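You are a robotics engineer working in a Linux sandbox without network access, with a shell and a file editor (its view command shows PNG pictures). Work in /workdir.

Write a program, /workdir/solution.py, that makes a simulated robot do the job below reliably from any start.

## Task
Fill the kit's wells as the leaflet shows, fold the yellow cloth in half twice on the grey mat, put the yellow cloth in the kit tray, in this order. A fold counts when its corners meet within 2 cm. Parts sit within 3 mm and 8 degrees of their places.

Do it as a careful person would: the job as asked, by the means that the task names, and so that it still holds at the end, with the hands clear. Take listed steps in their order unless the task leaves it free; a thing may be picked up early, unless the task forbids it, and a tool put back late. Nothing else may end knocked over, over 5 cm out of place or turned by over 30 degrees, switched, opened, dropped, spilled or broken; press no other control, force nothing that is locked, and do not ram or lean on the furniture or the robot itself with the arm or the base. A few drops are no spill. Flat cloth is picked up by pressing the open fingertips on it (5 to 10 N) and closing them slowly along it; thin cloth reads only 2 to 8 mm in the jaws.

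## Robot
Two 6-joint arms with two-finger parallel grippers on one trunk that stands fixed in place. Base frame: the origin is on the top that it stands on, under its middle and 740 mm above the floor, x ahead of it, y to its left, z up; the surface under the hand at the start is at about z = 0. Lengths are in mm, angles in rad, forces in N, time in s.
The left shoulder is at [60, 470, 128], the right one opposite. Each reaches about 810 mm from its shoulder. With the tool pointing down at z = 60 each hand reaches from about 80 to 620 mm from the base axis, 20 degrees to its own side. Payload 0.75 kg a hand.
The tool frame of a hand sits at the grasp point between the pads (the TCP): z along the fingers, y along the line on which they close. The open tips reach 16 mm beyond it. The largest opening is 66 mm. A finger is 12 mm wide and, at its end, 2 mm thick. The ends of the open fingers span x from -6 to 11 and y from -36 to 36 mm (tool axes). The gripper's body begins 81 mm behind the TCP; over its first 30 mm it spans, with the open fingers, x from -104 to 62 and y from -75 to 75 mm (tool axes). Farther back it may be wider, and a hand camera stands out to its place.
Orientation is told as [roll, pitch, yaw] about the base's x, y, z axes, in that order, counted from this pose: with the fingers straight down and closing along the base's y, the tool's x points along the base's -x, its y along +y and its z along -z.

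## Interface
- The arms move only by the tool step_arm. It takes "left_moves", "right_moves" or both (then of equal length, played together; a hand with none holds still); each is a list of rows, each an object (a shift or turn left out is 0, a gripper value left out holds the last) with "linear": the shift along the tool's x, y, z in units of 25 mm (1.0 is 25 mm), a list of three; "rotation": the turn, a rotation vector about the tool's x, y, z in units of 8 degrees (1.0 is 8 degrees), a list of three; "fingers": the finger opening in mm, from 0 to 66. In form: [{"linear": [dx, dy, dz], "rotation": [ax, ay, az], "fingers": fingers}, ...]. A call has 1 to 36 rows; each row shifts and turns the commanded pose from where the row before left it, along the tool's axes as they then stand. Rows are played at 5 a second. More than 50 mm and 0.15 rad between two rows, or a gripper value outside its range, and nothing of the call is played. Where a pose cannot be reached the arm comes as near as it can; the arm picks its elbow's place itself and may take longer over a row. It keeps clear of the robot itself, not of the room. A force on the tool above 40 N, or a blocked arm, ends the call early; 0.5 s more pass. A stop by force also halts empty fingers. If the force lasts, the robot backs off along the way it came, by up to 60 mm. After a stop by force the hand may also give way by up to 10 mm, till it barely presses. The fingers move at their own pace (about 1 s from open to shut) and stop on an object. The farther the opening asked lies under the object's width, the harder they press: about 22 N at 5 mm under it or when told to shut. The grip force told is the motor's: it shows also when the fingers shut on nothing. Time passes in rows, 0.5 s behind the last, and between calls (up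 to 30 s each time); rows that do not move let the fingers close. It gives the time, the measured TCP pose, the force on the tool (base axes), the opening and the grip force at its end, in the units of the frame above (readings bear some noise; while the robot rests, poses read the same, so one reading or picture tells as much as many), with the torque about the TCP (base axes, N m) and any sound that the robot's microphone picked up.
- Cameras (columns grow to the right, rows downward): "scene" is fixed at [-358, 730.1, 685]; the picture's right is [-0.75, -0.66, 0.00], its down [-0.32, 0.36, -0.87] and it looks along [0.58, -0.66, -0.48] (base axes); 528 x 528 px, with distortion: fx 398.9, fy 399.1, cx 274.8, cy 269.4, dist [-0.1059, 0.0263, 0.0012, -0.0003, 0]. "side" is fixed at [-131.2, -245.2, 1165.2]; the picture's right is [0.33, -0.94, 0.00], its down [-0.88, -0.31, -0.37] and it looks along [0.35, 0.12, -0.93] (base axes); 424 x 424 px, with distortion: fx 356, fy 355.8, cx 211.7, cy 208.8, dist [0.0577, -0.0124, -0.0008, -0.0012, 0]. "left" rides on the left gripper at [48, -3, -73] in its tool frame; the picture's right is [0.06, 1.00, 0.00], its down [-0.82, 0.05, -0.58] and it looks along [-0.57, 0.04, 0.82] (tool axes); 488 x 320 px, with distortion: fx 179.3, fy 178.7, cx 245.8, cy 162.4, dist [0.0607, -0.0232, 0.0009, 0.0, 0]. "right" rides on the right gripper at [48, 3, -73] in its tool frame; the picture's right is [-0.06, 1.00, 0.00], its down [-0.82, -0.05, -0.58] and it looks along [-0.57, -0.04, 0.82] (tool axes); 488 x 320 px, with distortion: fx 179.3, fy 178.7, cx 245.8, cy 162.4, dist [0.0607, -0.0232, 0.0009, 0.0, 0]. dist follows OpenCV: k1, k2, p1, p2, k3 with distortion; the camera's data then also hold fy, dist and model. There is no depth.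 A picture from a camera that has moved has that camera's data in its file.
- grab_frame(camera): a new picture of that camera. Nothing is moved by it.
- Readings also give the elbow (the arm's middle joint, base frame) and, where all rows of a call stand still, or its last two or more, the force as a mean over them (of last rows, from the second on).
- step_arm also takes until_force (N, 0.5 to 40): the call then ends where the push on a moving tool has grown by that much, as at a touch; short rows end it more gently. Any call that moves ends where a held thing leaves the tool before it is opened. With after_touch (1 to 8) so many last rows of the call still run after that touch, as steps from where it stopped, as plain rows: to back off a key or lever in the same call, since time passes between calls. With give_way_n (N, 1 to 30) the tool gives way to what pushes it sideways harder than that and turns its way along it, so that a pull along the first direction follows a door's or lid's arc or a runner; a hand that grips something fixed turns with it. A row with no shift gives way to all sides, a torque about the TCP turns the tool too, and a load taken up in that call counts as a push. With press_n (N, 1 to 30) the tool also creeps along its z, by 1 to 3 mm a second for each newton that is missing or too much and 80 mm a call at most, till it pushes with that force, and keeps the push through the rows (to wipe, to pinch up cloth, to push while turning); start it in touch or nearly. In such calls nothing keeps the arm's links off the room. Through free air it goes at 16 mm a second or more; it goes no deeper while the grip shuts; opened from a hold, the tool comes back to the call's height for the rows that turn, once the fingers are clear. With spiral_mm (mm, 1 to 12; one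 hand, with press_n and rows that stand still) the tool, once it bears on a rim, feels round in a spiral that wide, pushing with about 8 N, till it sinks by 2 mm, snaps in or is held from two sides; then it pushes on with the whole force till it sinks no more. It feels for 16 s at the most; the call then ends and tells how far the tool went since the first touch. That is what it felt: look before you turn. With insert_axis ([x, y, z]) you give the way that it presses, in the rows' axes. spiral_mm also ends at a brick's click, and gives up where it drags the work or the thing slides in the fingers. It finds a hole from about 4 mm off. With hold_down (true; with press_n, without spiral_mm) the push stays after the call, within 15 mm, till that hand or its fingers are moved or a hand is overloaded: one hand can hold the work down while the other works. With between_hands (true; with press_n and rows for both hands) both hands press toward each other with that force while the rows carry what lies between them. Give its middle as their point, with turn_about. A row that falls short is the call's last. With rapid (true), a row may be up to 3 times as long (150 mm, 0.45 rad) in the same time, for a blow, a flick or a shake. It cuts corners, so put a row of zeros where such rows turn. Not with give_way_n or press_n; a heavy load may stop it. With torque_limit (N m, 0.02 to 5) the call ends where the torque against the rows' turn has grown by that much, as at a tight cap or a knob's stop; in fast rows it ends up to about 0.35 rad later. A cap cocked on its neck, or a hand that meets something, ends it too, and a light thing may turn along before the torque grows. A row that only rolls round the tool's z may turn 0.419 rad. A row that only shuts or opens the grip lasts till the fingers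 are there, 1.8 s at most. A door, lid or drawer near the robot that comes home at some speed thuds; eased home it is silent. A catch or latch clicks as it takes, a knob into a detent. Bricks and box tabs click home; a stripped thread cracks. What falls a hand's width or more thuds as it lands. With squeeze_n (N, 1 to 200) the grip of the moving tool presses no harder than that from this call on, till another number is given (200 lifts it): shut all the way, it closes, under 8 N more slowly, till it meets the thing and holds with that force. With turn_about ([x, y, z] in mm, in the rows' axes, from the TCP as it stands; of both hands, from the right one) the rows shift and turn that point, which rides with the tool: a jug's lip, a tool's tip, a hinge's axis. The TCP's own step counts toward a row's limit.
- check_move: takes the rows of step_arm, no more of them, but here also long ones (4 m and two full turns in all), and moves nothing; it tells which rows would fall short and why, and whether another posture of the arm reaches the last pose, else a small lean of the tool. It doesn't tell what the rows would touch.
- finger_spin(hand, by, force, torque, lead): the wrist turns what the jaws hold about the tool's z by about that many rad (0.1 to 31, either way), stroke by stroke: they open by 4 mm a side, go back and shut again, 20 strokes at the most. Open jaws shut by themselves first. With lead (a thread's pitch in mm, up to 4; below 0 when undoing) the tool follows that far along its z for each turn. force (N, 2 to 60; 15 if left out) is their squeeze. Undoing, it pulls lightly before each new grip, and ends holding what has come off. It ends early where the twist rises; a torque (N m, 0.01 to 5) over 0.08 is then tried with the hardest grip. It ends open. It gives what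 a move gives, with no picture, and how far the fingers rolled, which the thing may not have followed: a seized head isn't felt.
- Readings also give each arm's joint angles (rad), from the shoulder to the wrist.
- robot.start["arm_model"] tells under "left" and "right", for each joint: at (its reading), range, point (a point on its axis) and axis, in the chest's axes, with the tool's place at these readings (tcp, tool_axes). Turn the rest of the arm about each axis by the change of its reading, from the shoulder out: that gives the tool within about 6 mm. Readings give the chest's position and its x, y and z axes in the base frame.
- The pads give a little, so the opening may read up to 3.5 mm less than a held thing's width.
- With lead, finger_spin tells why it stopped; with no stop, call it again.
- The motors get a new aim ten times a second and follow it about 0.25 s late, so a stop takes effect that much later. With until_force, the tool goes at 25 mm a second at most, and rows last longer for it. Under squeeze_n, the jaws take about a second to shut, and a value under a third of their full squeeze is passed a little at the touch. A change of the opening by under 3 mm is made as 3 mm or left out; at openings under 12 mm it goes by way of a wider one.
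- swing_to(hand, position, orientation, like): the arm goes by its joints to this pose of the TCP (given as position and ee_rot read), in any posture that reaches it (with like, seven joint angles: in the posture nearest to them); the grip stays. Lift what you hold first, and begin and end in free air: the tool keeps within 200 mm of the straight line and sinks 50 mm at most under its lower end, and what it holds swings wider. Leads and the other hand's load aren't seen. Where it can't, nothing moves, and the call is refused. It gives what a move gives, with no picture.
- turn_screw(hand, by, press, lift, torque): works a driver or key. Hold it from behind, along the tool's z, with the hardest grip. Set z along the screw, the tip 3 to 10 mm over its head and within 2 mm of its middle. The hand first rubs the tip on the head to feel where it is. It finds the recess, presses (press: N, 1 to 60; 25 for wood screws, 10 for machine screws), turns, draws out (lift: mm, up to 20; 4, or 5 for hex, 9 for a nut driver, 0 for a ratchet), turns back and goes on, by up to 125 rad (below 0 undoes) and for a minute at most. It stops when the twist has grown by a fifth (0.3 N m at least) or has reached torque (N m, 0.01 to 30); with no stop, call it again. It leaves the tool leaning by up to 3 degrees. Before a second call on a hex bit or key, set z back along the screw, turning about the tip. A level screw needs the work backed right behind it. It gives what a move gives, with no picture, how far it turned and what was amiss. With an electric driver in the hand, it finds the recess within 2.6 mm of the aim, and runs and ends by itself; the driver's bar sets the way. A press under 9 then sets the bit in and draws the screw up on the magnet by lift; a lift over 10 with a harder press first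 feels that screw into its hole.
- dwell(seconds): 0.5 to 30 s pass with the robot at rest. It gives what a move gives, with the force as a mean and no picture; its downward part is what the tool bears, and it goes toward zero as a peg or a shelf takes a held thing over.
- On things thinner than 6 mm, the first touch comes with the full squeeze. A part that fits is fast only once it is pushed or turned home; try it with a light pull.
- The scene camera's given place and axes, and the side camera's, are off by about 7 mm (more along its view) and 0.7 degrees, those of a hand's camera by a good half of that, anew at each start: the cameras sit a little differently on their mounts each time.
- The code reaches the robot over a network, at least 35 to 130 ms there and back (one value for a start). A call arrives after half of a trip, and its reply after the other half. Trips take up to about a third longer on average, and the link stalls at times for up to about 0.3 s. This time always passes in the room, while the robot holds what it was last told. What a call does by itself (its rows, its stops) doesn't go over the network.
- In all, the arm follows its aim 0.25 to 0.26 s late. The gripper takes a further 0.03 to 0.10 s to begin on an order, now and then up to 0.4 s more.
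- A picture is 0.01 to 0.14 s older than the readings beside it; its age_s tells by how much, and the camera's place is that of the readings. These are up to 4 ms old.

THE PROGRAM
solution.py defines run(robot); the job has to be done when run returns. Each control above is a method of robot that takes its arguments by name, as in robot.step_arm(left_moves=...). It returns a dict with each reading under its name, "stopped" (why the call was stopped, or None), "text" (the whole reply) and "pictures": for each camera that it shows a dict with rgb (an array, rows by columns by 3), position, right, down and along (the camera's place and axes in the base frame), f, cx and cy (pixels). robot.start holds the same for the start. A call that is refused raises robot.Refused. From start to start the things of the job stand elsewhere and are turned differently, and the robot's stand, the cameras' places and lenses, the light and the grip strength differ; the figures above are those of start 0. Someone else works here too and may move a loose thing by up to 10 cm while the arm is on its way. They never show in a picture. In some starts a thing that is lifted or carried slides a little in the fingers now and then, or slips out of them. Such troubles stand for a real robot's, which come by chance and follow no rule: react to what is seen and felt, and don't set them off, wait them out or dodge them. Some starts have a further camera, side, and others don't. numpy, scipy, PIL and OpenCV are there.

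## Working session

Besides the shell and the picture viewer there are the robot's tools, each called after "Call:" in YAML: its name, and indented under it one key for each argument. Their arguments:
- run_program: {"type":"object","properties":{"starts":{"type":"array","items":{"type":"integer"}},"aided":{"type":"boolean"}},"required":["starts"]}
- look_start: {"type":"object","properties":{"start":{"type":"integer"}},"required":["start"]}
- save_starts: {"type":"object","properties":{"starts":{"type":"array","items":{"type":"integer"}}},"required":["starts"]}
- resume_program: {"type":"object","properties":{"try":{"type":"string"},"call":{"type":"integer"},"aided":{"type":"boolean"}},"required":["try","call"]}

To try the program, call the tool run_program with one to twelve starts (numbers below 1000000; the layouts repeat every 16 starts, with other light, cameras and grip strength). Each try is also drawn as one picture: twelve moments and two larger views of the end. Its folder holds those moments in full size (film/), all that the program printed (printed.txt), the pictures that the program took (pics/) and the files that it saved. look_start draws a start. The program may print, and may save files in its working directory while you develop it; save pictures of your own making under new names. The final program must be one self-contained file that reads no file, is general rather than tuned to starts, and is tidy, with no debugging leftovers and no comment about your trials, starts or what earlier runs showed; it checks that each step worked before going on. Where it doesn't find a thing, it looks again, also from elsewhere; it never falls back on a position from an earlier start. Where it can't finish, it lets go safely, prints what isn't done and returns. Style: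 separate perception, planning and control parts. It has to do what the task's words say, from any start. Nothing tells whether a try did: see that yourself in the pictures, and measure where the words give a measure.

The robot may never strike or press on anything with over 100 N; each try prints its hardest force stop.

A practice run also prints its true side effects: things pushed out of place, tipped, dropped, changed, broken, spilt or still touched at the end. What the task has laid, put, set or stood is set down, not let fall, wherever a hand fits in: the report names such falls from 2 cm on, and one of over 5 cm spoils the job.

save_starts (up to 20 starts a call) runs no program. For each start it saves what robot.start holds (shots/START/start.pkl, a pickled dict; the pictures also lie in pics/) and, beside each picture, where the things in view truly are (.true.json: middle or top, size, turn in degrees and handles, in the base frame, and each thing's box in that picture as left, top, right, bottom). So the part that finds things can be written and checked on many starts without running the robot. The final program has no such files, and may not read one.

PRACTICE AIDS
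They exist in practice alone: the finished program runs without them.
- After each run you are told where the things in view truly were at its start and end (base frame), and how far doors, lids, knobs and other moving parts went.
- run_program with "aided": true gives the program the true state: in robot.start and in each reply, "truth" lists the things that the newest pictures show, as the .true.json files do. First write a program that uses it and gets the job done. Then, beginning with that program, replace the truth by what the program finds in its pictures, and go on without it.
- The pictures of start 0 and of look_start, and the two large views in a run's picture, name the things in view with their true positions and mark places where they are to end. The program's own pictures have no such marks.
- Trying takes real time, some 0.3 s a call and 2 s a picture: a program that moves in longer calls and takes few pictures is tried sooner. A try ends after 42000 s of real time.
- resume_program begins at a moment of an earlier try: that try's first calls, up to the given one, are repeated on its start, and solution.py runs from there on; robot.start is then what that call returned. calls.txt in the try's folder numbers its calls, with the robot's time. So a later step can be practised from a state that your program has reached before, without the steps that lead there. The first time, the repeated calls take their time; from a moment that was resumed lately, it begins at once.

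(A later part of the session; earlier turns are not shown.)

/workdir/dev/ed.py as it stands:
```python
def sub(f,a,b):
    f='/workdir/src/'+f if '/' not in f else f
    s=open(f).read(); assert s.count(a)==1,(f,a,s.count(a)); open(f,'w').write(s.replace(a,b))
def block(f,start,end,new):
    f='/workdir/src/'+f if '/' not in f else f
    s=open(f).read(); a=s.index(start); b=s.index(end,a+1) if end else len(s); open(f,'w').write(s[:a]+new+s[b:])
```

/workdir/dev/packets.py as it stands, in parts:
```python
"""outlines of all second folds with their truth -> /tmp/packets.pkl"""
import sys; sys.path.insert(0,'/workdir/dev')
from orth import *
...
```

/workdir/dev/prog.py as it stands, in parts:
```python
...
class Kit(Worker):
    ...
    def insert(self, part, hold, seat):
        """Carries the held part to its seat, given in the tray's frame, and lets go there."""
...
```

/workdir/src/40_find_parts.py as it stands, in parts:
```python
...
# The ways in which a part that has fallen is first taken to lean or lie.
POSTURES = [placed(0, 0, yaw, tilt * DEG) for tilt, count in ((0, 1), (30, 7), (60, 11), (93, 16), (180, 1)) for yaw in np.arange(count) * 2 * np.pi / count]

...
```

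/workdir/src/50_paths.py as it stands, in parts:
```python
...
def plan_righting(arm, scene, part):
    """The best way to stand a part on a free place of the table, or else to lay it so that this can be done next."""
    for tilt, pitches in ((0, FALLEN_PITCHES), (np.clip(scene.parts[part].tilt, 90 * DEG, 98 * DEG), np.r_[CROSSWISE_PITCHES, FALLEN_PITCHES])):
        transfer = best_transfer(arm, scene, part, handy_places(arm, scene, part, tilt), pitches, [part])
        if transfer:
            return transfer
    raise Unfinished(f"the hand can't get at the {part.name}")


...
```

```bash
cd /workdir; python3 - <<'EOF'
import sys; sys.path.insert(0,'/workdir/dev')
from ed import *
sub('40_find_parts.py',', (93, 16), (180, 1))',', (93, 16))')
sub('50_paths.py','np.clip(scene.parts[part].tilt, 90 * DEG, 98 * DEG)','max(scene.parts[part].tilt, 90 * DEG)')
EOF
cat src/55_cloth_plans.py
```

```text
# ======================================================================================
# Planning: sweeps with the cloth
# ======================================================================================

# How a hand may lean: about the line on which its fingers close, and toward the inner finger.
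LEVEL_LEANS = grid([0, -7, 7, -14, 14, -21, 21, -28, 28], [0]) * DEG
FREE_LEANS = np.r_[grid([0, -7, 7, -14, 14, -21, 21, -28, 28, -38, 38, -50, 50], [0]), grid([0, -14, 14, -28, 28, -42, 42], [-18, 18]),
                   grid([0, -20, 20, -38, 38], [-38, 38])] * DEG
HOVER = 90.0
RELEASE_GAP, DRAW_OFF, PACKET_DRAW = 13.0, 24.0, 14.0


@dataclass
class Stop:
    """A place that the fingertips pass and the way from them in which the inner finger lies.

    The hand may turn from that way by play.  If it is to be level, both fingertips are equally high, unless a tilt lowers the outer one.
    """
    point: np.ndarray
    inner: np.ndarray
    play: float = 0.0
    level: bool = False
    tilt: float = 0.0


@dataclass
class Sweep:
    """The tool poses of one hand from its pinch to its release; side is that of the inner finger along the tool's y."""
    poses: list
    surfaces: list
    side: int
    gap: float
    merit: float


def rate(room, ease=1.0):
    """What it costs to have this little room round an arm, and this little ease in its joints."""
    return room - 16 + 30 * np.minimum(ease - 0.3, 0) - 1e3 * ((room < 2) | (ease < 0.04))


class Choices:
    """All ways in which a hand can stand at each of its stops, and how good they are by room and reach."""

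    def __init__(self, arm, scene, stops, gap, side):
        self.side, self.gap, self.stages = side, gap, []
        for stop in stops:
            body = tips = hand_points(gap if stop is stops[0] else 8)
            if stop is stops[-1] and self.stages:
                body = np.r_[body, hand_points(RELEASE_GAP + 5)[::2] - side * DRAW_OFF * Y]
            leans = FREE_LEANS if self.stages and not stop.level else LEVEL_LEANS
            stances = np.array([(*lean, turn) for lean in leans for turn in {0, -stop.play, stop.play}])
            yaw = bearing(side * stop.inner) - np.pi / 2
            poses = [tool_pose(stop.point, yaw + turn, pitch, side * (stop.tilt - toward)) * Pose(-TIP) for pitch, toward, turn in stances]
            lowest = 0.1 if self.stages else stop.point[2] + 0.1
            poses = [pose.shifted(max(lowest - pose(tips)[:, 2].min(), 0) * Z) for pose in poses]
            joints = np.array([arm.joints(pose) for pose in poses])
            ease = np.array([arm.margin(q) for q in joints])
            kept = np.flatnonzero(ease >= min(0.04, ease.max()))
            poses, surfaces = [poses[index] for index in kept], np.float32([arm.surfaces(q, body) for q in joints[kept]])
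            merit = rate(self.room(scene, surfaces), ease[kept]) - 5 * norm(stances[kept] * [1, 1.5, 3])
            if not self.stages:
                above = [arm.joints(pose.shifted(HOVER * Z)) for pose in poses]
                merit += rate(self.room(scene, np.array([arm.surfaces(q, body) for q in above])), np.array([arm.margin(q) for q in above])) / 2
                merit -= 20 * stances[kept, 0] ** 2
            good = np.argsort(-merit)[:40]
            self.stages.append(([poses[index] for index in good], joints[kept][good], surfaces[good], merit[good], stances[kept, 0][good]))

    @staticmethod
    def room(scene, surfaces):
        return room_for(scene, np.maximum(surfaces[:, 0], [-np.inf, -np.inf, 0]))

    def best(self, stiffness, others=None):
        """The best sweep, if twisting the cloth costs stiffness and the other arm has these surfaces at the stops."""
        totals, trails, last = np.zeros(1), [[]], None
        for index, (_, joints, surfaces, merit, pitches) in enumerate(self.stages):
            if others is not None:
                merit = merit + rate(room_beside(others[index], surfaces))
            table = totals[:, None] + merit
            if last is not None:
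                steps = abs(last[0][:, None] - joints)[..., 3:].max(-1)
                table = table - 6 * steps - 1e3 * (steps > 2.6) - stiffness * abs(last[1][:, None] - pitches)
            totals, trails, last = table.max(0), [trails[before] + [choice] for choice, before in enumerate(table.argmax(0))], (joints, pitches)
        chosen = list(zip(self.stages, trails[totals.argmax()]))
        return Sweep([stage[0][choice] for stage, choice in chosen], [stage[2][choice] for stage, choice in chosen],
                     self.side, self.gap, totals.max())


def merit_of(sweeps):
    return sum(sweep.merit for sweep in sweeps.values())


def best_sweeps(arms, scene, stops, gap, stiffness):
    """The best way to take one hand, or both together, through their stops, leaning as room and reach need."""
    choices = {name: [Choices(arms[name], scene, own, gap, side) for side in (1, -1)] for name, own in stops.items()}

    def best(name, others=None):
        return max((choice.best(stiffness, others) for choice in choices[name]), key=lambda sweep: sweep.merit)

    alone = {name: best(name) for name in stops}
    if len(stops) == 1 or merit_of(alone) < IMPOSSIBLE:
        return alone
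    plans = []
    for first, second in itertools.permutations(stops):
        plan = {first: best(first, [[stop.point + np.outer(np.arange(0, 240, 20), Z)] * 2 for stop in stops[second]])}
        for name, other in ((second, first), (first, second), (second, first)):
            plan[name] = best(name, plan[other].surfaces)
        plans.append(plan)
    return max(plans, key=merit_of)


def is_clear_between(arms, scene, sweeps):
    """Whether there is room and reach on the legs from stop to stop too."""
    paths = joint_paths(arms, {name: sweep.poses for name, sweep in sweeps.items()}, 200)
    surfaces = {name: np.array([arms[name].surfaces(q, hand_points(8)) for q in path]) for name, path in paths.items()}
    if len(sweeps) == 2 and min(room_beside(*pair) for pair in zip(*surfaces.values())) <= 0:
        return False
    return all(Choices.room(scene, surfaces[name]).min() > 0 and min(map(arms[name].margin, path)) > -0.1 for name, path in paths.items())


def plan_sweeps(arms, scene, stops, gap, stiffness=0.0):
    """The sweeps through the stops; None if there is no room or reach for them."""
    for part in ({name: own[:1] for name, own in stops.items()}, stops):
        sweeps = best_sweeps(arms, scene, part, gap, stiffness)
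        if merit_of(sweeps) < IMPOSSIBLE:
            return None
    if not is_clear_between(arms, scene, sweeps):
        LOG("not clear between")
        return None
    return sweeps


# ======================================================================================
# Planning: what to do with the cloth
# ======================================================================================

SPREAD_GAP, FOLD_GAP, ARCH_GAP, STOW_GAP = 42, 44, 62, 38
ARCH_DRAW, ARCH_HEIGHTS, ARCH_INSETS = 45, {"right": 22, "left": 13}, {"right": 14, "left": 18}
# How far from the packet's free end the inner finger stands to clasp its fold, and the tilt that takes the outer one under it.
CLASP_REACH, CLASP_TILT = 130, 10 * DEG
# Where the folded edge is laid, the best place first, and the way there: x in that place's frame, z, and a swerve and a tilt in degrees.
STRIP_PLACES = [placed(x, y, -37 * DEG) * Pose(50 * X) for x, y in ((210, 112), (212, 124), (198, 112), (200, 126), (225, 124))]
STRIP_WAY = [(-178, 155, 0, 0), (-158, 129, 0, 0), (-113, 117, 0, 0), (-22, 26, 0, 0), (0, 7, 0, 0)]
PACKET_PLACES = [placed(x, y, yaw * DEG) for x, y, yaw in ((182, 58, -128), (190, 55, -135), (172, 72, -135), (195, 70, -128), (172, 58, -150))]
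PACKET_WAY = [(-190, 155, -20, 45), (-170, 129, -20, 55), (-133, 116, 0, 55), (-48, 25, 0, 30), (-30, 11, 0, 10), (0, 9, 0, 0)]
BEHIND_FOLD = -57 * X
OPENING_PLACE = np.array([230.0, 140.0, 0.0])


@dataclass
class Move:
    """Something to do with the cloth: the hands' sweeps, where its middle will lie then, and how hard the fingertips press at first."""
    kind: str
    sweeps: dict
    middle: np.ndarray
    force: float

    @property
    def is_drag(self):
        """Whether the cloth is only drawn over the table, from one stop to another."""
        return all(len(sweep.poses) == 2 for sweep in self.sweeps.values())

    @property
    def summit(self):
        """The number of the highest stop, at which the cloth is left a moment to come to rest."""
        return int(np.argmax([pose(TIP)[2] for pose in next(iter(self.sweeps.values())).poses]))


def turning(start, end, share):
    return heading(bearing(start) + share * wrap(bearing(end) - bearing(start)))


def line_across(start, end):
    """A frame midway between two points with its y toward the second, and half their distance."""
    return placed(*(start + end)[:2] / 2, bearing(np.cross(end - start, Z))), norm(end - start) / 2


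def middle_line(outline, way):
    """The same for the line that halves the cloth across this way."""
    tips = outline.quad(way)
    return line_across(*(tips[[0, 3]] + tips[[1, 2]]) / 2)


def gate_of(scene):
    """A frame in the gap between the mast and the nearest part in its well, with its x on the way into the tray's bay."""
    part = min(PARTS, key=lambda part: norm(scene.tray(part.well.p)))
    well = at_height(scene.tray(part.well.p), 0)
    return line_across(ROBOT_FOOTPRINTS[0][2] * unit(well), well - part.radius * unit(well))[0]


def edge_options(outline, creased):
    """Pairs of corners to lift the cloth by, anticlockwise, those first that are likeliest to be the ends of one of its edges.

    Each comes with whether that is sure, which it isn't near the creased places.
    """
    corners, options = outline.corners(), []
    merits = {corner: corner.merit * all(norm((corner.tip - place)[:2]) > 70 for place in creased) for corner in corners}
    for first, second in itertools.permutations(corners, 2):
        edge, way = outline.edge(first, second), unit(second.tip - first.tip)
        if len(edge) <= len(outline.points) / 2 and 225 < norm(second.tip - first.tip) < 345:
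            passed = max([c.merit for c in corners if 0 < (c.place - first.place) % len(outline.points) < len(edge) + 30], default=0)
            bow = abs(np.cross(edge - first.tip, way)[:, 2]).max()
            straight, whole = np.exp(-(bow / 30) ** 2), np.exp(-((norm(np.diff(edge, axis=0)).sum() - CLOTH_SIDE) / 30) ** 2)
            sure = min(merits[first], merits[second]) > 0.45 + 0.2 * way[1] and bow < 24 and whole > 0.5
            options.append((merits[first] + merits[second] + straight + whole - 0.5 * passed + sure * (3 - way[1] / 2), first, second, sure))
    return [option[1:] for option in sorted(options, key=lambda option: -option[0])]


def spread_stops(pinches, place):
    """Stops that lift the cloth till it hangs from both hands, and lay it out along a frame's x, with the held edge tucked in at its origin."""
    way = np.sign(place.R[0, 0])
    ends = np.array([pinches[name].point for name in ("right", "left")])
    across, half, stops = unit(ends[1] - ends[0]), norm(ends[1] - ends[0]) / 2, {}
    inner = np.sign(pinches["left"].inner @ np.cross(across, Z)) * way * place.R[:, 0]
    path = [(-268, 300), (-258, 240), (-215, 218), (-113, 105), (-40, 25), (0, 6)]
    for name, side in (("right", -1), ("left", 1)):
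        pinch = pinches[name]
        halfway = (ends.mean(0) + place(path[0][0] * X)) / 2 + side * (half - 3) * turning(across, way * place.R[:, 1], 0.5)
        stops[name] = [pinch, Stop(pinch.point - side * 3 * across + 70 * Z, pinch.inner, 20 * DEG),
                       Stop(halfway + 220 * Z, turning(pinch.inner, inner, 0.5), 20 * DEG)]
        stops[name] += [Stop(place([x, way * side * half, z]), inner) for x, z in path]
    return stops


def folding_stops(line, spots, place, way):
    """Stops that pinch the cloth at spots along a frame's y, lift it till its halves hang together, and lay it down by a way to a place.

    Its free end brushes the table in passing and so trails flat, and the rest comes down drawn tight.
    With a swerve the left hand starts farther back, turned by that angle about the right one, and so brushes longer.
    With a tilt it bends the layers less on their way to the table, so that they are less staggered.
    """
    stops = {}
    for name, y in spots.items():
        slack = y - np.sign(y)
        stops[name] = [Stop(line(y * Y), -line.R[:, 0]), Stop(line([0, slack, 153]), -line.R[:, 0])]
        for x, z, swerve, tilt in way:
            frame, tilt = place * placed(x, spots["right"], swerve * DEG), tilt * DEG * (name == "left")
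            stops[name].append(Stop(frame([0, slack - spots["right"], z]), -frame.R[:, 0], level=z < 30 or tilt > 0, tilt=tilt))
    return stops


def skimming(layers):
    """How far above the table the fingertips begin to feel for the top one of so many layers."""
    return (1.5 + 2 * layers) * Z if layers else 0 * Z


def in_a_row(made, kind):
    return len(list(itertools.takewhile(lambda move: move.startswith(kind), made[::-1])))


class ClothPlanner:
    """Gives the moves for which there is room and reach, the best first."""

    def __init__(self, arms, scene):
        self.arms, self.scene = arms, scene
        far_edge = grid([132], np.linspace(-170, 170, 12), [5])
        squares = [placed(x, 165, 0) for x in range(255, 210, -5)]
        self.square = next((square for square in squares if room_for(scene, square(far_edge)) > 10), squares[-1])

    def next_moves(self, outline, form, spoilt, made, left_at):
        """Moves that bring the job on from a form of the cloth, or undo it if it is spoilt.

        made lists the kinds of move so far, and left_at is where the fingers last let go.
        """
        if spoilt:
            is_strip = outline.shape()[0][-1] > 0.75 * CLOTH_SIDE
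            yield from self.openings(outline) if is_strip else self.peels(outline)
            yield from self.shifts(outline, OPENING_PLACE)
        elif form != SHEET:
            yield from self.second_folds(outline) if form == STRIP else self.stows(outline)
            yield from self.shifts(outline, (STRIP_PLACES if form == STRIP else PACKET_PLACES)[0](BEHIND_FOLD))
        elif outline.has_form(SHEET, np.clip(1.5 * (len(made) - 12), 0, 12)):
            yield from self.first_folds(outline)
        if spoilt or form == SHEET:
            yield from self.opening_moves(outline, made, left_at)

    def opening_moves(self, outline, made, left_at):
        pulled, slid, share = in_a_row(made, "pull"), in_a_row(made, "slide"), outline.area / CLOTH_SIDE ** 2
        if (in_a_row(made, "spread") and share > 0.75) or (0 < slid < 3 and share < 0.95):
            way = 1 if made[-1].endswith("near") else -1
            for sign in (1, -1):
                yield from itertools.islice(self.unrollings(outline, sign * way), 1)
        pulls = self.pulls(outline, left_at[-1] if pulled else np.inf)
        if len(made) < 2 or (share > 0.9 and pulled < 4):
            yield from itertools.islice(pulls, 1)
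        doubled = share < 0.7 and any(kind.startswith("spread") for kind in made)
        for first, second, sure in edge_options(outline, [] if pulled or slid else left_at)[:5]:
            if (sure and share > 0.4) or pulled >= (3 if doubled else 5):
                LOG("EDGE", sure, [(c.tip[:2], WHICH(c)) for c in (first, second)])
                yield from itertools.islice(self.spreads(outline, [first.tip, second.tip], 2 * doubled if sure else 3), 1)
        yield from pulls

    def moves(self, kind, stops, middle, gap, force, stiffness=20):
        """The move through these stops, or none if it can't be made."""
        sweeps = plan_sweeps(self.arms, self.scene, stops, gap, stiffness)
        return [Move(kind, sweeps, middle, force)] if sweeps else []

    def drags(self, kind, point, shift, middle):
        """Moves that draw a point of the cloth along under the shut fingertips of either hand."""
        for name, yaw in itertools.product(self.arms, np.array([0, 90, 45, -45]) * DEG):
            yield from self.moves(kind, {name: [Stop(place, heading(yaw), level=True) for place in (point, point + shift)]}, middle, 0, 6)

    def lies_free(self, points, margin):
        """Whether these points are on the mat and clear of all things."""
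        return room_for(self.scene, points + margin * Z) > margin and (abs(self.scene.mat.inverse()(points)[:, :2]) <= MAT_HALF[:2] + 1).all()

    def pull_options(self, outline, last):
        """Corners and shifts to draw them outward by, those first that take up most slack and leave the cloth nearest to its place."""
        corners, options = outline.outer_corners(), []
        for index, corner in enumerate(corners):
            others = np.roll([other.tip for other in corners], -index, 0)[1:]
            spans, full = norm(corner.tip - others), (CLOTH_SIDE - 4) * np.sqrt([1, 2, 1])
            ways = unit(np.linspace(unit(corner.tip - others[0]), unit(corner.tip - others[2]), 9))
            for shift in (ways[:, None] * np.arange(30, 340, 15)[:, None]).reshape(-1, 3):
                goal = corner.tip + shift
                drawn = norm(goal - others)
                tips = np.r_[[goal], goal + np.minimum(drawn, full)[:, None] * unit(others - goal)]
                taken_up = np.minimum(drawn - spans, np.maximum(np.minimum(4 * (full - spans - 6), 1.2 * (full - spans) + 30), 0))
                merit = taken_up @ [1, 0.5, 1] * (0.6 + 0.4 * corner.merit) * (0.4 if norm(corner.tip - last) < 60 else 1)
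                (x, y, _), middle = self.square.inverse()([goal, tips.mean(0)])
                merit -= norm(middle * [1, 0.6, 0]) ** 2 / 60 + (abs(x) - 0.75 * abs(y)) ** 2 / 80 + 0.05 * norm(shift)
                if x < 146 and y < 222:
                    options.append((merit, corner, shift, tips))
        for _, corner, shift, tips in sorted(options, key=lambda option: -option[0]):
            trail = np.r_[np.linspace(tips, np.roll(tips, 1, 0), 12).reshape(-1, 3), np.linspace(corner.tip, tips[0], 12)]
            if room_for(self.scene, trail + 6 * Z) > 6 and self.lies_free(tips[:1], 6):
                yield corner, shift

    def pulls(self, outline, last):
        """Moves that draw a corner outward over the table."""
        for corner, shift in itertools.islice(self.pull_options(outline, last), 0, 90, 3):
            point = outline.foothold(corner.tip, corner.inward, 12)
            if point is not None:
                LOG("PULL", corner.tip, shift, WHICH(corner), round(norm(point - corner.tip)))
                yield from itertools.islice(self.drags("pull", point, shift, self.square(-20 * X)), 1)

    def shifts(self, outline, goal):
        """Moves that draw the folded cloth to a goal by its leading edge."""
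        shift = goal - outline.centre
        lead = outline.points[(unit(outline.points - outline.centre) @ shift).argmax()]
        return self.drags("shift", lead - 25 * unit(shift), shift, goal) if norm(shift) > 25 else []

    def spreads(self, outline, tips, layers):
        """Moves that lift the cloth by a pair of corners and lay it out, away from the robot or toward it.

        Where there may be several layers, they skim the top one, a little farther in.
        """
        inner = np.cross(Z, unit(tips[1] - tips[0]))
        points = [outline.foothold(tip, inner, SPREAD_GAP + 14 * bool(layers)) for tip in tips]
        if any(point is None for point in points) or norm(points[0] - points[1]) < 190:
            return
        options = [("spread away", ("right", "left"), placed(103, 0, 0))]
        options += [("spread near", ("left", "right"), placed(x, y, np.pi)) for x, y in ((-155, 40), (-145, 30), (-130, 30), (-120, 10))]
        for kind, names, place in options:
            pinches = {name: Stop(point + skimming(layers), inner, 15 * DEG * bool(layers)) for name, point in zip(names, points)}
            place = self.square * place
            if unit(pinches["left"].point - pinches["right"].point)[1] > -0.2:
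                yield from self.moves(kind, spread_stops(pinches, place), place(-130 * X), SPREAD_GAP, 0 if layers else 5, stiffness=0)

    def unrollings(self, outline, way):
        """Moves that draw the spread cloth away (way 1) or near (-1), so that a tuck in the trailing edge rolls out."""
        edge, _ = line_across(*outline.quad(way * X)[1:3])
        for shift in grid([65, 50], [0, 20, -20, 40, -40, 60, -60], [0]) @ edge.R.T:
            if self.lies_free(outline.points[::10] + shift, 4):
                stops = [Stop(edge(-25 * X) + step, edge.R[:, 1]) for step in (0, shift)]
                yield from self.moves("slide away" if way > 0 else "slide near", {"left": stops}, outline.centre + shift, 60, 6)

    def openings(self, outline):
        """Moves that spread a strip out again by the corners of its top layer."""
        along = outline.long_way(Y)
        left, right = outline.quad(np.cross(Z, along))[1:3]
        for inset in (26, 40, 12):
            yield from itertools.islice(self.spreads(outline, [left - inset * along, right + inset * along], 2), 1)

    def peels(self, outline):
        """Moves that skim the packet's top layer at its free end and draw it away from the fold, which so rolls open."""
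        gate, tray = gate_of(self.scene), self.scene.tray
        end = line_across(*outline.quad(gate.R[:, 0])[[0, 3]])[0]
        in_tray = (abs(tray.inverse()(end(42 * X))) < TRAY_RIM).all()
        start = end([42, 0, TRAY_FLOOR * in_tray]) + skimming(4)
        if in_tray:
            via = [Stop(gate([x, 0, 62]), gate.R[:, 0], 15 * DEG) for x in (40, -25)]
            options = [(via, gate * Pose(x * X)) for x in (-240, -210, -180)]
        else:
            ways = heading(np.array([80, 72, 88, 64, 96, 110]) * DEG)
            options = [([], placed(*(start + 310 * way)[:2], bearing(-way))) for way in ways if norm(start - OPENING_PLACE) < 140]
            options = [option for option in options if room_for(self.scene, option[1](grid(np.arange(-50, 300, 10), [-80, 80], [8]))) > 8]
        for via, place in options:
            stops = [Stop(start, end.R[:, 0], 15 * DEG), Stop(start + end.R @ [-15, 0, 38], end.R[:, 0], 15 * DEG)] + via
            stops += [Stop(place([x, 0, z]), place.R[:, 0], 15 * DEG) for x, z in ((-25, 45), (0, 10))]
            yield from self.moves("peel", {"right" if in_tray else "left": stops}, place(110 * X), SPREAD_GAP, 0)

    def first_folds(self, outline):
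        """Moves that pinch the flat cloth at both ends of its middle line, and lay it down as a strip."""
        line, half = middle_line(outline, X)
        for place in STRIP_PLACES:
            stops = folding_stops(line, {"right": 20 - half, "left": half - 20}, place, STRIP_WAY)
            yield from self.moves("first fold", stops, place(BEHIND_FOLD), FOLD_GAP, 8)

    def second_folds(self, outline):
        """Moves that pinch both layers of the strip at the ends of its middle line, and lay it down as a packet that faces the gate."""
        line, half = middle_line(outline, outline.long_way(gate_of(self.scene).R[:, 0]))
        for place in PACKET_PLACES:
            stops = folding_stops(line * Pose(ARCH_DRAW * Y), {"right": half - ARCH_INSETS["right"], "left": ARCH_INSETS["left"] - half}, place, PACKET_WAY)
            for name, (first, *_) in stops.items():
                stops[name][:1] = [Stop(first.point + shift, first.inner, level=True) for shift in (-ARCH_DRAW * line.R[:, 1], ARCH_HEIGHTS[name] * Z)]
            yield from self.moves("second fold", stops, place(BEHIND_FOLD), FOLD_GAP, 8)

    def stows(self, outline):
        """Moves that take the packet by its fold and draw it over the rim into the tray's bay, so low that it never hangs."""
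        gate, tray = gate_of(self.scene), self.scene.tray
        way = [Stop(gate([x, 0, z]), -gate.R[:, 0]) for x, z in ((-25, 53), (40, 58))]
        way += [Stop(tray(point), tray.R @ heading(turn * DEG), level=point[2] < 40) for point, turn in
                (((-42, 55, 58), 75), ((-38, -10, 48), 90), ((-34, -42, 30), 90), ((-32, -62, TRAY_FLOOR + 10), 90))]
        tips = outline.quad(gate.R[:, 0])
        back, edge = (tips[0] + tips[3]) / 2, line_across(*tips[1:3])[0]
        for deeper, force in ((0, 4), (2, 7), (10, 8)):
            point = edge([edge.inverse()(back)[0] + CLASP_REACH + STOW_GAP / 2 - deeper, 0, 0.5])
            point += self.scene.floor_at(point) * Z
            ahead = [stop for stop in way[:-3] if (stop.point - point) @ gate.R[:, 0] > 10] + way[-3:]
            stops = [Stop(point, -edge.R[:, 0], tilt=CLASP_TILT), Stop(point + edge.R @ [5, 0, 30], -edge.R[:, 0])] + ahead
            yield from self.moves("stow", {"right": stops}, at_height(tray(-32 * X), 0), STOW_GAP, force)


def cloth_lookouts(arm, spot, spread):
    """Tool poses from which a hand's camera sees the table round a spot, strip by strip, from as nearly above as it can."""
    toward = np.sign(arm.shoulder[1])
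    poses = []
    for x, y in np.array([(-0.45, 0.95), (0.45, 0.3), (-0.45, -0.3), (0.45, -0.95)]) * [spread, toward * spread]:
        target = at_height(spot, 0) + [x, y, 0]
        options = (gaze(arm, target + [0, toward * 70, height] + back * unit((arm.shoulder - target) * [1, 1, 0]), target, -toward * 90 * DEG)
                   for back in (0, 40, -40, 80, -80, 120, 170, 230, 300) for height in (330, 290))
        poses += itertools.islice((pose for pose in options if arm.margin(arm.joints(pose)) > 0.06), 1)
    return poses


def gaze(arm, eye, spot, yaw):
    """A tool pose with the camera at eye that has a spot in the part of its picture that the fingers leave free."""
    level = tool_pose([0, 0, 0], yaw).R
    sight, wanted = level @ unit([-0.25, 0, 1]), unit(spot - eye)
    R = rotation(unit(np.cross(sight, wanted)) * np.arccos(sight @ wanted)) @ level
    return Pose(eye - R @ arm.mount.p, R)
```

```bash
cd /workdir; cat src/65_grips.py src/84_cloth.py src/45_find_cloth.py
```

```text
class Grips:
    """The hands as they drag, pinch, carry and release the cloth."""

    def __init__(self, driver, scene):
        self.driver, self.scene, self.hands = driver, scene, driver.hands

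    def park(self, name):
        """Takes a hand out of the other's way; that one gives way first if it has to."""
        try:
            if norm(self.hands[name].goal.p - PARKS[name].p) > 30:
                self.driver.swing(self.scene, name, PARKS[name], FULL_GAP)
        except Hindered:
            for each in (OTHER[name], name):
                self.driver.swing(self.scene, each, PARKS[each], FULL_GAP)

    def approach(self, sweeps):
        """Brings the hands above their first stops."""
        if "right" not in sweeps:
            self.park("right")
        elif norm((self.hands["left"].goal.p - sweeps["right"].poses[0].p)[:2]) < 300:
            self.park("left")
        for name in sorted(sweeps, reverse=True):
            self.driver.swing(self.scene, name, sweeps[name].poses[0].shifted(HOVER * Z), sweeps[name].gap)

    def hover(self, sweeps, height):
        goals = {name: sweep.poses[0].shifted(height * Z) for name, sweep in sweeps.items()}
        if any(norm(self.hands[name].goal.p - goal.p) > 1 for name, goal in goals.items()) and self.driver.move(goals, speed=120):
            raise Hindered("a hand met something")

    def set_down(self, sweeps, tolerance, force):
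        """Presses the fingertips on the cloth with a force; with none, they just stand at their height."""
        above = {name: sweep.poses[0].shifted(12 * Z) for name, sweep in sweeps.items()}
        self.hover(sweeps, 32)
        for name in sweeps:
            self.hands[name].accept()
        if self.driver.move(above, speed=50):
            raise Hindered("a hand met something")
        self.driver.settle(above, tolerance=tolerance, tries=4, upright=0 if force else 1)
        self.driver.move({name: sweep.poses[0] for name, sweep in sweeps.items()}, speed=25)
        LOG("touch", *[f"{name[0]} {(sweep.poses[0].inverse()(self.hands[name].pose(TIP)) - TIP) * [1, -sweep.side, -1]}" for name, sweep in sweeps.items()])
        if force:
            self.driver.press(sweeps, force)
        else:
            self.driver.settle({name: sweep.poses[0] for name, sweep in sweeps.items()}, tolerance=1.6, upright=1.6)
            LOG("stands", *[f"{name[0]} {self.hands[name].pose(TIP) - sweep.poses[0](TIP)}" for name, sweep in sweeps.items()])

    def drag(self, move):
        """Draws the cloth along under the fingertips."""
        self.set_down(move.sweeps, 3.0, move.force)
        self.driver.move({name: sweep.poses[1] for name, sweep in move.sweeps.items()}, speed=60)
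        self.driver.relax()
        self.lift(move.sweeps)

    def lay(self, move):
        """Grasps the cloth, takes it through the stops and lets go."""
        if move.kind == "second fold":
            self.pinch_in_turn(move.sweeps, move.force)
        elif move.kind == "stow":
            self.clasp(move.sweeps, move.force)
        elif move.force:
            self.pinch(move.sweeps, move.force)
        else:
            self.skim(move.sweeps, np.inf if move.kind == "peel" else 3.55)
        SNAP(move.kind + " pinch")
        self.carry(move.sweeps, slice(1, move.summit + 1))
        SNAP(move.kind + " hang")
        self.carry(move.sweeps, slice(move.summit + 1, None))
        self.driver.settle({name: sweep.poses[-1] for name, sweep in move.sweeps.items()}, tolerance=1.5, tries=2, upright=1)
        SNAP(move.kind + " land")
        self.let_go(move.sweeps, PACKET_DRAW if move.kind == "second fold" else DRAW_OFF)
        SNAP(move.kind + " left")

    def pinch(self, sweeps, force):
        """Presses the open fingertips on the cloth and shuts them along it."""
        self.set_down(sweeps, 1.0, force)
        self.driver.shut_slowly(sweeps)
        self.check_hold(sweeps)

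    def skim(self, sweeps, thickest):
        """Shuts the fingers a little lower each time till they have a good hold, which so is on the top layer alone."""
        self.set_down(sweeps, 1.0, 0)
        names = list(sweeps)
        while names:
            self.driver.shut_slowly(names)
            LOG("skim", *[f"{name[0]} z {self.hands[name].pose(hand_points(8))[:, 2].min():.1f} gap {self.hands[name].gap}" for name in names])
            names = [name for name in names if self.hands[name].gap < 1.75 and self.hands[name].goal(TIP)[2] > -2.5]
            if names:
                self.driver.grip({name: sweeps[name].gap for name in names})
                self.driver.move({name: self.hands[name].goal.shifted(-Z) for name in names}, speed=20)
        self.check_hold(sweeps)
        if max(self.hands[name].gap for name in sweeps) > thickest:
            raise Hindered("a hand has caught more than the top layer")

    def pinch_in_turn(self, sweeps, force):
        """Pinches the closed edge and draws it on, so that the table's drag arches both layers up to the open edge, and shuts on them there."""
        right, left = sweeps["right"], sweeps["left"]
        self.hover(sweeps, 45)
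        self.pinch({"right": right}, force)
        raised = right.poses[0].shifted(ARCH_HEIGHTS["right"] * Z)
        self.driver.move({"right": [raised, right.poses[1]], "left": [self.hands["left"].goal, left.poses[1].shifted(40 * Z)]}, 40, {"left": ARCH_GAP})
        SNAP("tent")
        self.driver.move({"left": left.poses[1]}, speed=50)
        self.driver.settle({"left": left.poses[1]}, tolerance=1.5, tries=2, upright=1)
        SNAP("tent down")
        self.driver.shut_slowly(["left"])
        self.check_hold(sweeps)

    def clasp(self, sweeps, force):
        """Slides the outer finger along the table under a fold that lies before the inner one, and shuts on it."""
        self.set_down(sweeps, 1.2, 0)
        self.driver.press(sweeps, force, thickness=0)
        SNAP("clasp down")
        self.driver.slide_fingers({name: sweep.side for name, sweep in sweeps.items()}, 0)
        self.driver.await_shut(sweeps)
        self.check_hold(sweeps)

    def check_hold(self, names):
        self.driver.relax()
        LOG("pinched", *[f"{name[0]} {round(self.hands[name].force[2])}N gap {self.hands[name].gap}" for name in names])
        if min(self.hands[name].gap for name in names) < 0.7:
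            raise Hindered("a hand has missed the cloth")

    def carry(self, sweeps, stops):
        """Takes the hands through some of their stops together, to the end even if the cloth slips from one."""
        routes = {name: sweep.poses[stops] for name, sweep in sweeps.items()}
        for _ in range(4):
            if not self.driver.move(routes, speed=105):
                return
            passed = min(np.argmin([norm(pose.p - self.hands[name].pose.p) for pose in route]) for name, route in routes.items())
            routes = {name: route[passed:] for name, route in routes.items()}

    def let_go(self, sweeps, draw):
        """Opens the hands a little and draws them on by some way, so that the pinched ridge leans or falls over as a fold."""
        self.driver.grip({name: self.hands[name].gap + RELEASE_GAP for name in sweeps})
        self.driver.move({name: self.hands[name].goal.shifted(3 * Z - draw * sweep.side * unit(sweep.poses[-1].R[:, 1] * [1, 1, 0]))
                          for name, sweep in sweeps.items()}, speed=60)
        self.lift(sweeps)

    def give_up(self, sweeps):
        """Smooths out what the hands have pinched, and leaves them clear of it."""
        self.driver.relax()
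        holding = [name for name in sweeps if self.hands[name].holds]
        if holding:
            self.driver.slide_fingers(dict.fromkeys(holding, 0), max(sweep.gap for sweep in sweeps.values()) + 4)
        self.lift(sweeps)

    def lift(self, names):
        self.driver.move({name: self.hands[name].goal.shifted(70 * Z) for name in names}, speed=80)


# ======================================================================================
# The job: the cloth
# ======================================================================================

class Cloth:
    """Opens and folds the cloth and lays it in the tray, judging from its outline after each move what has to come next."""

    FORM_AFTER = {"pull": SHEET, "spread away": SHEET, "spread near": SHEET, "first fold": STRIP, "peel": STRIP, "second fold": PACKET}
    MOST_MOVES = 60

    def __init__(self, driver, scene, outline):
        self.driver, self.scene, self.outline = driver, scene, outline
        self.grips, self.planner = Grips(driver, scene), ClothPlanner(driver.arms, scene)
        self.form, self.spoilt, self.made, self.left_at = SHEET, False, [], []
        self.moves_left = self.MOST_MOVES
        self.look(outline.centre)

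    @property
    def slack(self):
        """How much less neat a fold may look, once half of the moves are used up."""
        return np.clip((self.MOST_MOVES / 2 - self.moves_left) / 4, 0, 4)

    def fold_twice(self):
        self.work_till(lambda: self.form == PACKET and not self.spoilt)

    def stow(self):
        """Lays the packet in the tray, and tells whether its folds have held."""
        self.work_till(lambda: self.spoilt or self.outline.lies_in_bay(self.scene.tray))
        return not self.spoilt

    def work_till(self, is_done):
        failures, shifted = 0, False
        while self.moves_left:
            self.moves_left -= 1
            moves = list(itertools.islice(self.planner.next_moves(self.outline, self.form, self.spoilt, self.made, self.left_at), failures + 1))
            if not moves:
                if self.spoilt or self.form == SHEET:
                    raise Unfinished("the hands can't get at the cloth")
                self.spoilt = True
                continue
            move, spot = moves[-1], self.outline.centre
            LOG("MOVE", move.kind, round(merit_of(move.sweeps)), {n: (s.poses[0](TIP), np.round(s.poses[0].R[:, 2] * 100), np.round(s.poses[-1].R[:, 2] * 100)) for n, s in move.sweeps.items()})
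            try:
                self.grips.approach(move.sweeps)
                shifted = not shifted and any(self.outline.has_moved(self.driver.look(name)) for name in move.sweeps)
                if not shifted:
                    self.make(move)
                    failures, spot = 0, move.middle
            except Hindered as reason:
                LOG("HINDERED", reason)
                failures += 1
            self.look(spot)
            self.spoilt = self.form != SHEET and (self.spoilt or not self.outline.has_form(self.form, self.slack))
            if is_done():
                return
        raise Unfinished("the cloth doesn't come to lie as it should")

    def make(self, move):
        try:
            self.grips.drag(move) if move.is_drag else self.grips.lay(move)
        except Hindered:
            self.grips.give_up(move.sweeps)
            raise
        self.form = self.FORM_AFTER.get(move.kind, self.form)
        self.made = [move.kind] if self.spoilt else self.made + [move.kind]
        self.left_at = [move.sweeps[name].poses[-1](TIP) for name in sorted(move.sweeps)]

    def look(self, spot):
        """Finds the cloth's outline round a spot; looks on where it goes out of sight, and elsewhere if it isn't there."""
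        views, elsewhere, unsure = [], list(SEARCH_SPOTS), 0
        while unsure < 3:
            name = "right" if spot[1] < -100 else "left"
            self.grips.park(OTHER[name])
            for pose in cloth_lookouts(self.driver.arms[name], spot, {SHEET: 150, STRIP: 90}.get(self.form, 70)):
                with contextlib.suppress(Hindered):
                    self.driver.swing(self.scene, name, pose, FULL_GAP)
                views.append(self.driver.look(name))
            self.outline = Outline(views, self.scene, spot, 400, 2)
            if self.outline.area < 0.05 * CLOTH_SIDE ** 2:
                if not elsewhere:
                    raise Unfinished("the cloth can't be found")
                spot, views = elsewhere.pop(), []
            elif self.outline.sure.mean() > 0.97:
                break
            else:
                spot, unsure = self.outline.points[~self.outline.sure].mean(0), unsure + 1
        LOOKED(self, len(views))


# ======================================================================================
# The job as a whole
# ======================================================================================

STEPS = ["fill the wells", "fold the cloth twice", "put the folded cloth in the tray"]


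def run(robot):
    driver, done = Driver(robot), 0
    try:
        scene, outline = survey(driver)
        kit = Kit(driver, scene)
        kit.fill()
        done = 1
        cloth = Cloth(driver, scene, outline)
        while done < len(STEPS):
            cloth.fold_twice()
            done = 2
            kit.check_tray()
            done = 3 if cloth.stow() else 1
        print("Done: the wells are filled, and the cloth is folded twice and lies in the tray.")
    except Exception as reason:
        LOG(__import__("traceback").format_exc())
        print(f"Not done: {', '.join(STEPS[done:])}.  Reason: {reason}.")
        with contextlib.suppress(robot.Refused):
            driver.retire()


# ======================================================================================
# Perception: the cloth
# ======================================================================================

# The forms that the cloth takes in turn, and for each the least and the greatest lengths of its sides, its greatest skew in
# degrees and the greatest stray of its outline.
SHEET, STRIP, PACKET = range(3)
FORMS = {SHEET: (286, 312, 4, 10.5), STRIP: ([138, 138, 280, 280], [156, 156, 312, 312], 5, 14), PACKET: (134, 164, 4.5, 5)}


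@dataclass(eq=False)
class Corner:
    """A corner of the cloth's outline: its tip, the way into it, how much it looks like one of the cloth's own, and its place on the outline."""
    tip: np.ndarray
    inward: np.ndarray
    merit: float
    place: int


class Outline:
    """The outline of the cloth within a square round a spot, each place as the views from most nearly above show it."""

    def __init__(self, views, scene, spot, half, cell, height=1.5):
        self.origin, count = at_height(spot, height) - [half, half, 0], int(2 * half / cell)
        axis = (np.arange(count) + 0.5) * cell - 0.5
        points = self.origin + np.stack(np.meshgrid(axis, axis, [0]), -1)[:, :, 0]
        values, weights = [], []
        for view in views:
            pixels, sight = view.project(points).astype(np.float32), points - view.pose.p
            values.append(cv2.remap(view.yellowness, pixels, None, cv2.INTER_LINEAR))
            weights.append(view.lookup(view.hidden, pixels)[1] * (300 * sight[..., 2] / norm(sight) ** 2) ** 16)
        best = np.max(weights, 0)
        value = np.average(values, 0, np.array(weights) + 1e-30)
        value[(best == 0) | (abs(scene.leaflet.inverse()(points)) < LEAFLET_HALF + 9 * Z).all(-1)] = 0
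        size = (int(count * cell),) * 2
        self.unseen = cv2.copyMakeBorder(cv2.resize(np.uint8(best == 0), size)[1:-1, 1:-1], 1, 1, 1, 1, cv2.BORDER_CONSTANT, value=1)
        sheen = (value > 0.18) & (abs(scene.mat.inverse()(points)) < MAT_HALF + [-8, -8, 99]).all(-1)
        value = np.maximum(value, 0.6 * cv2.erode(np.uint8(sheen), np.ones((3, 3)), iterations=int(4 / cell)))
        mask = np.uint8(cv2.resize(value.astype(np.float32), size, interpolation=cv2.INTER_CUBIC) > 0.45)
        contours = cv2.findContours(mask, cv2.RETR_EXTERNAL, cv2.CHAIN_APPROX_NONE)[0]
        contour = max(contours, key=cv2.contourArea, default=np.zeros((1, 1, 2), np.int32))
        self.area = cv2.contourArea(contour)
        self.mask = cv2.drawContours(np.zeros_like(mask), [contour], 0, 1, -1)
        self.centre = self.origin * [1, 1, 0] + np.r_[np.argwhere(self.mask).mean(0)[::-1], 0]
        self.points = self.origin * [1, 1, 0] + self.evened(contour[::-1, 0])
        self.sure = self.at(cv2.dilate(self.unseen, np.ones((7, 7))), self.points) == 0

    @staticmethod
    def evened(contour):
        """Points 1 mm apart on a closed line of cells."""
        line = gaussian_filter1d(contour.astype(float), 1, axis=0, mode="wrap")
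        line = np.r_[line, line[:1]]
        run = np.r_[0, np.cumsum(norm(np.diff(line, axis=0)))]
        steps = np.arange(0, max(run[-1], 1))
        return np.c_[np.interp(steps, run, line[:, 0]), np.interp(steps, run, line[:, 1]), 0 * steps]

    def at(self, image, points):
        cells = np.clip(np.rint(points - self.origin).astype(int), 0, len(image) - 1)
        return image[cells[..., 1], cells[..., 0]]

    def along(self, place, steps):
        return self.points[(place + np.asarray(steps)) % len(self.points)]

    def corners(self):
        """The outline's outward corners, anticlockwise: the sharp ones, and those whose tip is tucked in."""
        places, found = np.arange(len(self.points)), []
        for step, corner_at in ((12, self.sharp_corner), (40, self.blunt_corner)):
            ahead, behind = (unit(self.along(places, sign * step) - self.points) for sign in (1, -1))
            opening = np.arctan2(np.cross(ahead, behind)[:, 2], (ahead * behind).sum(1)) % (2 * np.pi)
            sharpest = (opening == minimum_filter1d(opening, 7 + 2 * step, mode="wrap")) & (opening < 150 * DEG)
            found += map(corner_at, np.flatnonzero(sharpest & minimum_filter1d(self.sure, 31, mode="wrap")))
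        kept = []
        for corner in sorted(found, key=lambda corner: -corner.merit):
            if all(norm(self.points[corner.place] - self.points[other.place]) > 28 for other in kept):
                kept.append(corner)
        return sorted(kept, key=lambda corner: corner.place)

    def outer_corners(self):
        """Four different corners that lie far out along the diagonals, anticlockwise from the near right one; the cloth's own go first."""
        ways = heading((np.arange(4) - 1.5) * np.pi / 2)
        corners = self.corners() + [self.sharp_corner(place) for place in (self.points @ ways.T).argmax(0)]
        tips = np.array([corner.tip for corner in corners])
        merits = tips @ ways.T + [[50 * corner.merit] for corner in corners]
        fours = itertools.product(*np.argsort(-merits, 0)[:5].T)
        return [corners[index] for index in max(fours, key=lambda four: merits[four, range(4)].sum() - 1e3 * (pdist(tips[list(four)]) < 30).sum())]

    def arms_at(self, place, first, last):
        """The outline's two stretches on either side of a place: their middles and ways, the angle between them and how crooked they are."""
        arms = np.array([self.along(place, sign * np.arange(first, last)) for sign in (1, -1)])
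        half = (last - first) // 2
        middles, ways = arms.mean(1), unit(arms[:, half:].mean(1) - arms[:, :half].mean(1))
        angle = np.arctan2(np.cross(*ways)[2], ways[0] @ ways[1]) % (2 * np.pi)
        return middles, ways, angle, abs(np.cross(arms - middles[:, None], ways[:, None])[..., 2]).mean()

    def sharp_corner(self, place):
        middles, ways, angle, crooked = self.arms_at(place, 4, 27)
        blunt = abs(np.cross(self.points[place] - middles, ways)[:, 2]).mean()
        merit = np.exp(-((angle - 88 * DEG) / (30 * DEG)) ** 2 - (crooked / 0.8) ** 2 - (blunt / 3.5) ** 2)
        return Corner(self.points[place], unit(ways.sum(0)), merit, place)

    def blunt_corner(self, place):
        middles, ways, angle, crooked = self.arms_at(place, 30, 90)
        if abs(angle - 88 * DEG) > 45 * DEG:
            return self.sharp_corner(place)
        tip = middles[0] + ways[0] * np.cross(middles[1] - middles[0], ways[1])[2] / np.sin(angle)
        merit = 0.6 * np.exp(-((angle - 85 * DEG) / (30 * DEG)) ** 2 - (crooked / 2) ** 2 - (norm(self.points - tip).min() / 25) ** 2)
        return Corner(tip, unit(ways.sum(0)), merit, place) if merit > 0.1 else self.sharp_corner(place)

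    def edge(self, first, second):
        """The outline from one corner on to another."""
        return np.r_[[first.tip], self.along(first.place, np.arange(30, (second.place - first.place) % len(self.points) - 29)), [second.tip]]

    def foothold(self, tip, inner, gap):
        """The place nearest to a corner at which both fingertips, open by gap along inner, stand on the cloth; None if there is none."""
        axes = np.array([inner, np.cross(Z, inner)])
        steps = grid(np.arange(10, 75, 1.5), np.arange(-54, 55, 1.5))
        feet = np.r_[[(-gap / 2 - 7, 0)], grid([-gap / 2, gap / 2], [-13, 13])] @ axes
        steps = steps[self.at(self.mask, tip + steps[:, None] @ axes + feet).all(1)]
        return tip + steps[(abs(steps) @ [2.5, 1]).argmin()] @ axes if len(steps) else None

    def side_line(self, start, end):
        """The straight line, in homogeneous form, that fits the outline between two of its corners."""
        x, y, _ = placed(*start[:2], bearing(end - start)).inverse()(self.points).T
        near = self.points[(abs(y) < 25) & (x > 15) & (x < norm(end - start) - 15)]
        along_x, along_y, x, y = cv2.fitLine(np.float32(np.r_[near, [start, end]][:, :2]), cv2.DIST_HUBER, 0, 0.01, 0.001).ravel().astype(float)
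        return np.cross([x, y, 1], [along_x, along_y, 0])

    def quad(self, way):
        """The points in which the lines of the four sides meet, anticlockwise, the first side running most nearly in this way."""
        turn = cv2.minAreaRect(self.points[:, :2].astype(np.float32))[2] * DEG
        tips = self.points[(self.points @ heading(turn + (np.arange(4) + 0.5) * np.pi / 2).T).argmax(0)]
        lines = np.array([self.side_line(*ends) for ends in zip(tips, np.roll(tips, -1, 0))])
        meets = np.cross(np.roll(lines, 1, 0), lines)
        tips = np.nan_to_num(meets / (meets[:, 2:] + 1e-9)) * [1, 1, 0]
        return np.roll(tips, -(unit(np.roll(tips, -1, 0) - tips) @ way).argmax(), 0)

    def long_way(self, toward):
        """The way in which the quad's longer sides run, the one of the two that leads more toward another."""
        tips = self.quad(X)
        along = unit(max(tips[[1, 2]].sum(0) - tips[[0, 3]].sum(0), tips[[2, 3]].sum(0) - tips[[0, 1]].sum(0), key=norm))
        return along * np.sign(along @ toward)

    def shape(self):
        """The lengths of the quad's sides from the shortest up, how far its corners are from square, and how far the outline strays from it."""
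        tips = self.quad(X)
        sides = np.roll(tips, -1, 0) - tips
        beyond = np.cross(self.points[:, None] - tips, unit(sides))[..., 2]
        return np.sort(norm(sides)), np.arcsin(abs((unit(sides) * np.roll(unit(sides), 1, 0)).sum(1)).max()), abs(beyond.max(1)).max()

    def has_form(self, form, slack=0.0):
        """Whether the outline is that of the cloth lying in this form, to within some slack."""
        sides, skew, stray = self.shape()
        least, most, most_skew, most_stray = FORMS[form]
        return (sides > np.subtract(least, slack)).all() and (sides < most).all() and skew < (most_skew + slack / 4) * DEG and stray < most_stray + slack

    def lies_in_bay(self, tray):
        x, y, _ = tray.inverse()(self.points).T
        return -TRAY_RIM[0] < x.min() and x.max() < FOAM_FRONT + 8 and abs(y).max() < TRAY_RIM[1]

    def has_moved(self, view):
        """Whether a view shows bare table well inside the outline."""
        inside = np.argwhere(cv2.erode(self.mask, np.ones((21, 21)))[::4, ::4])[:, ::-1] * 4
        values, seen = view.lookup(view.yellowness, view.project(self.origin + np.c_[inside, np.zeros(len(inside))]))
        LOG("bare", seen.sum(), (values[seen] < 0.12).sum())
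        return (values[seen] < 0.12).sum() > 25 + 0.03 * seen.sum()
```

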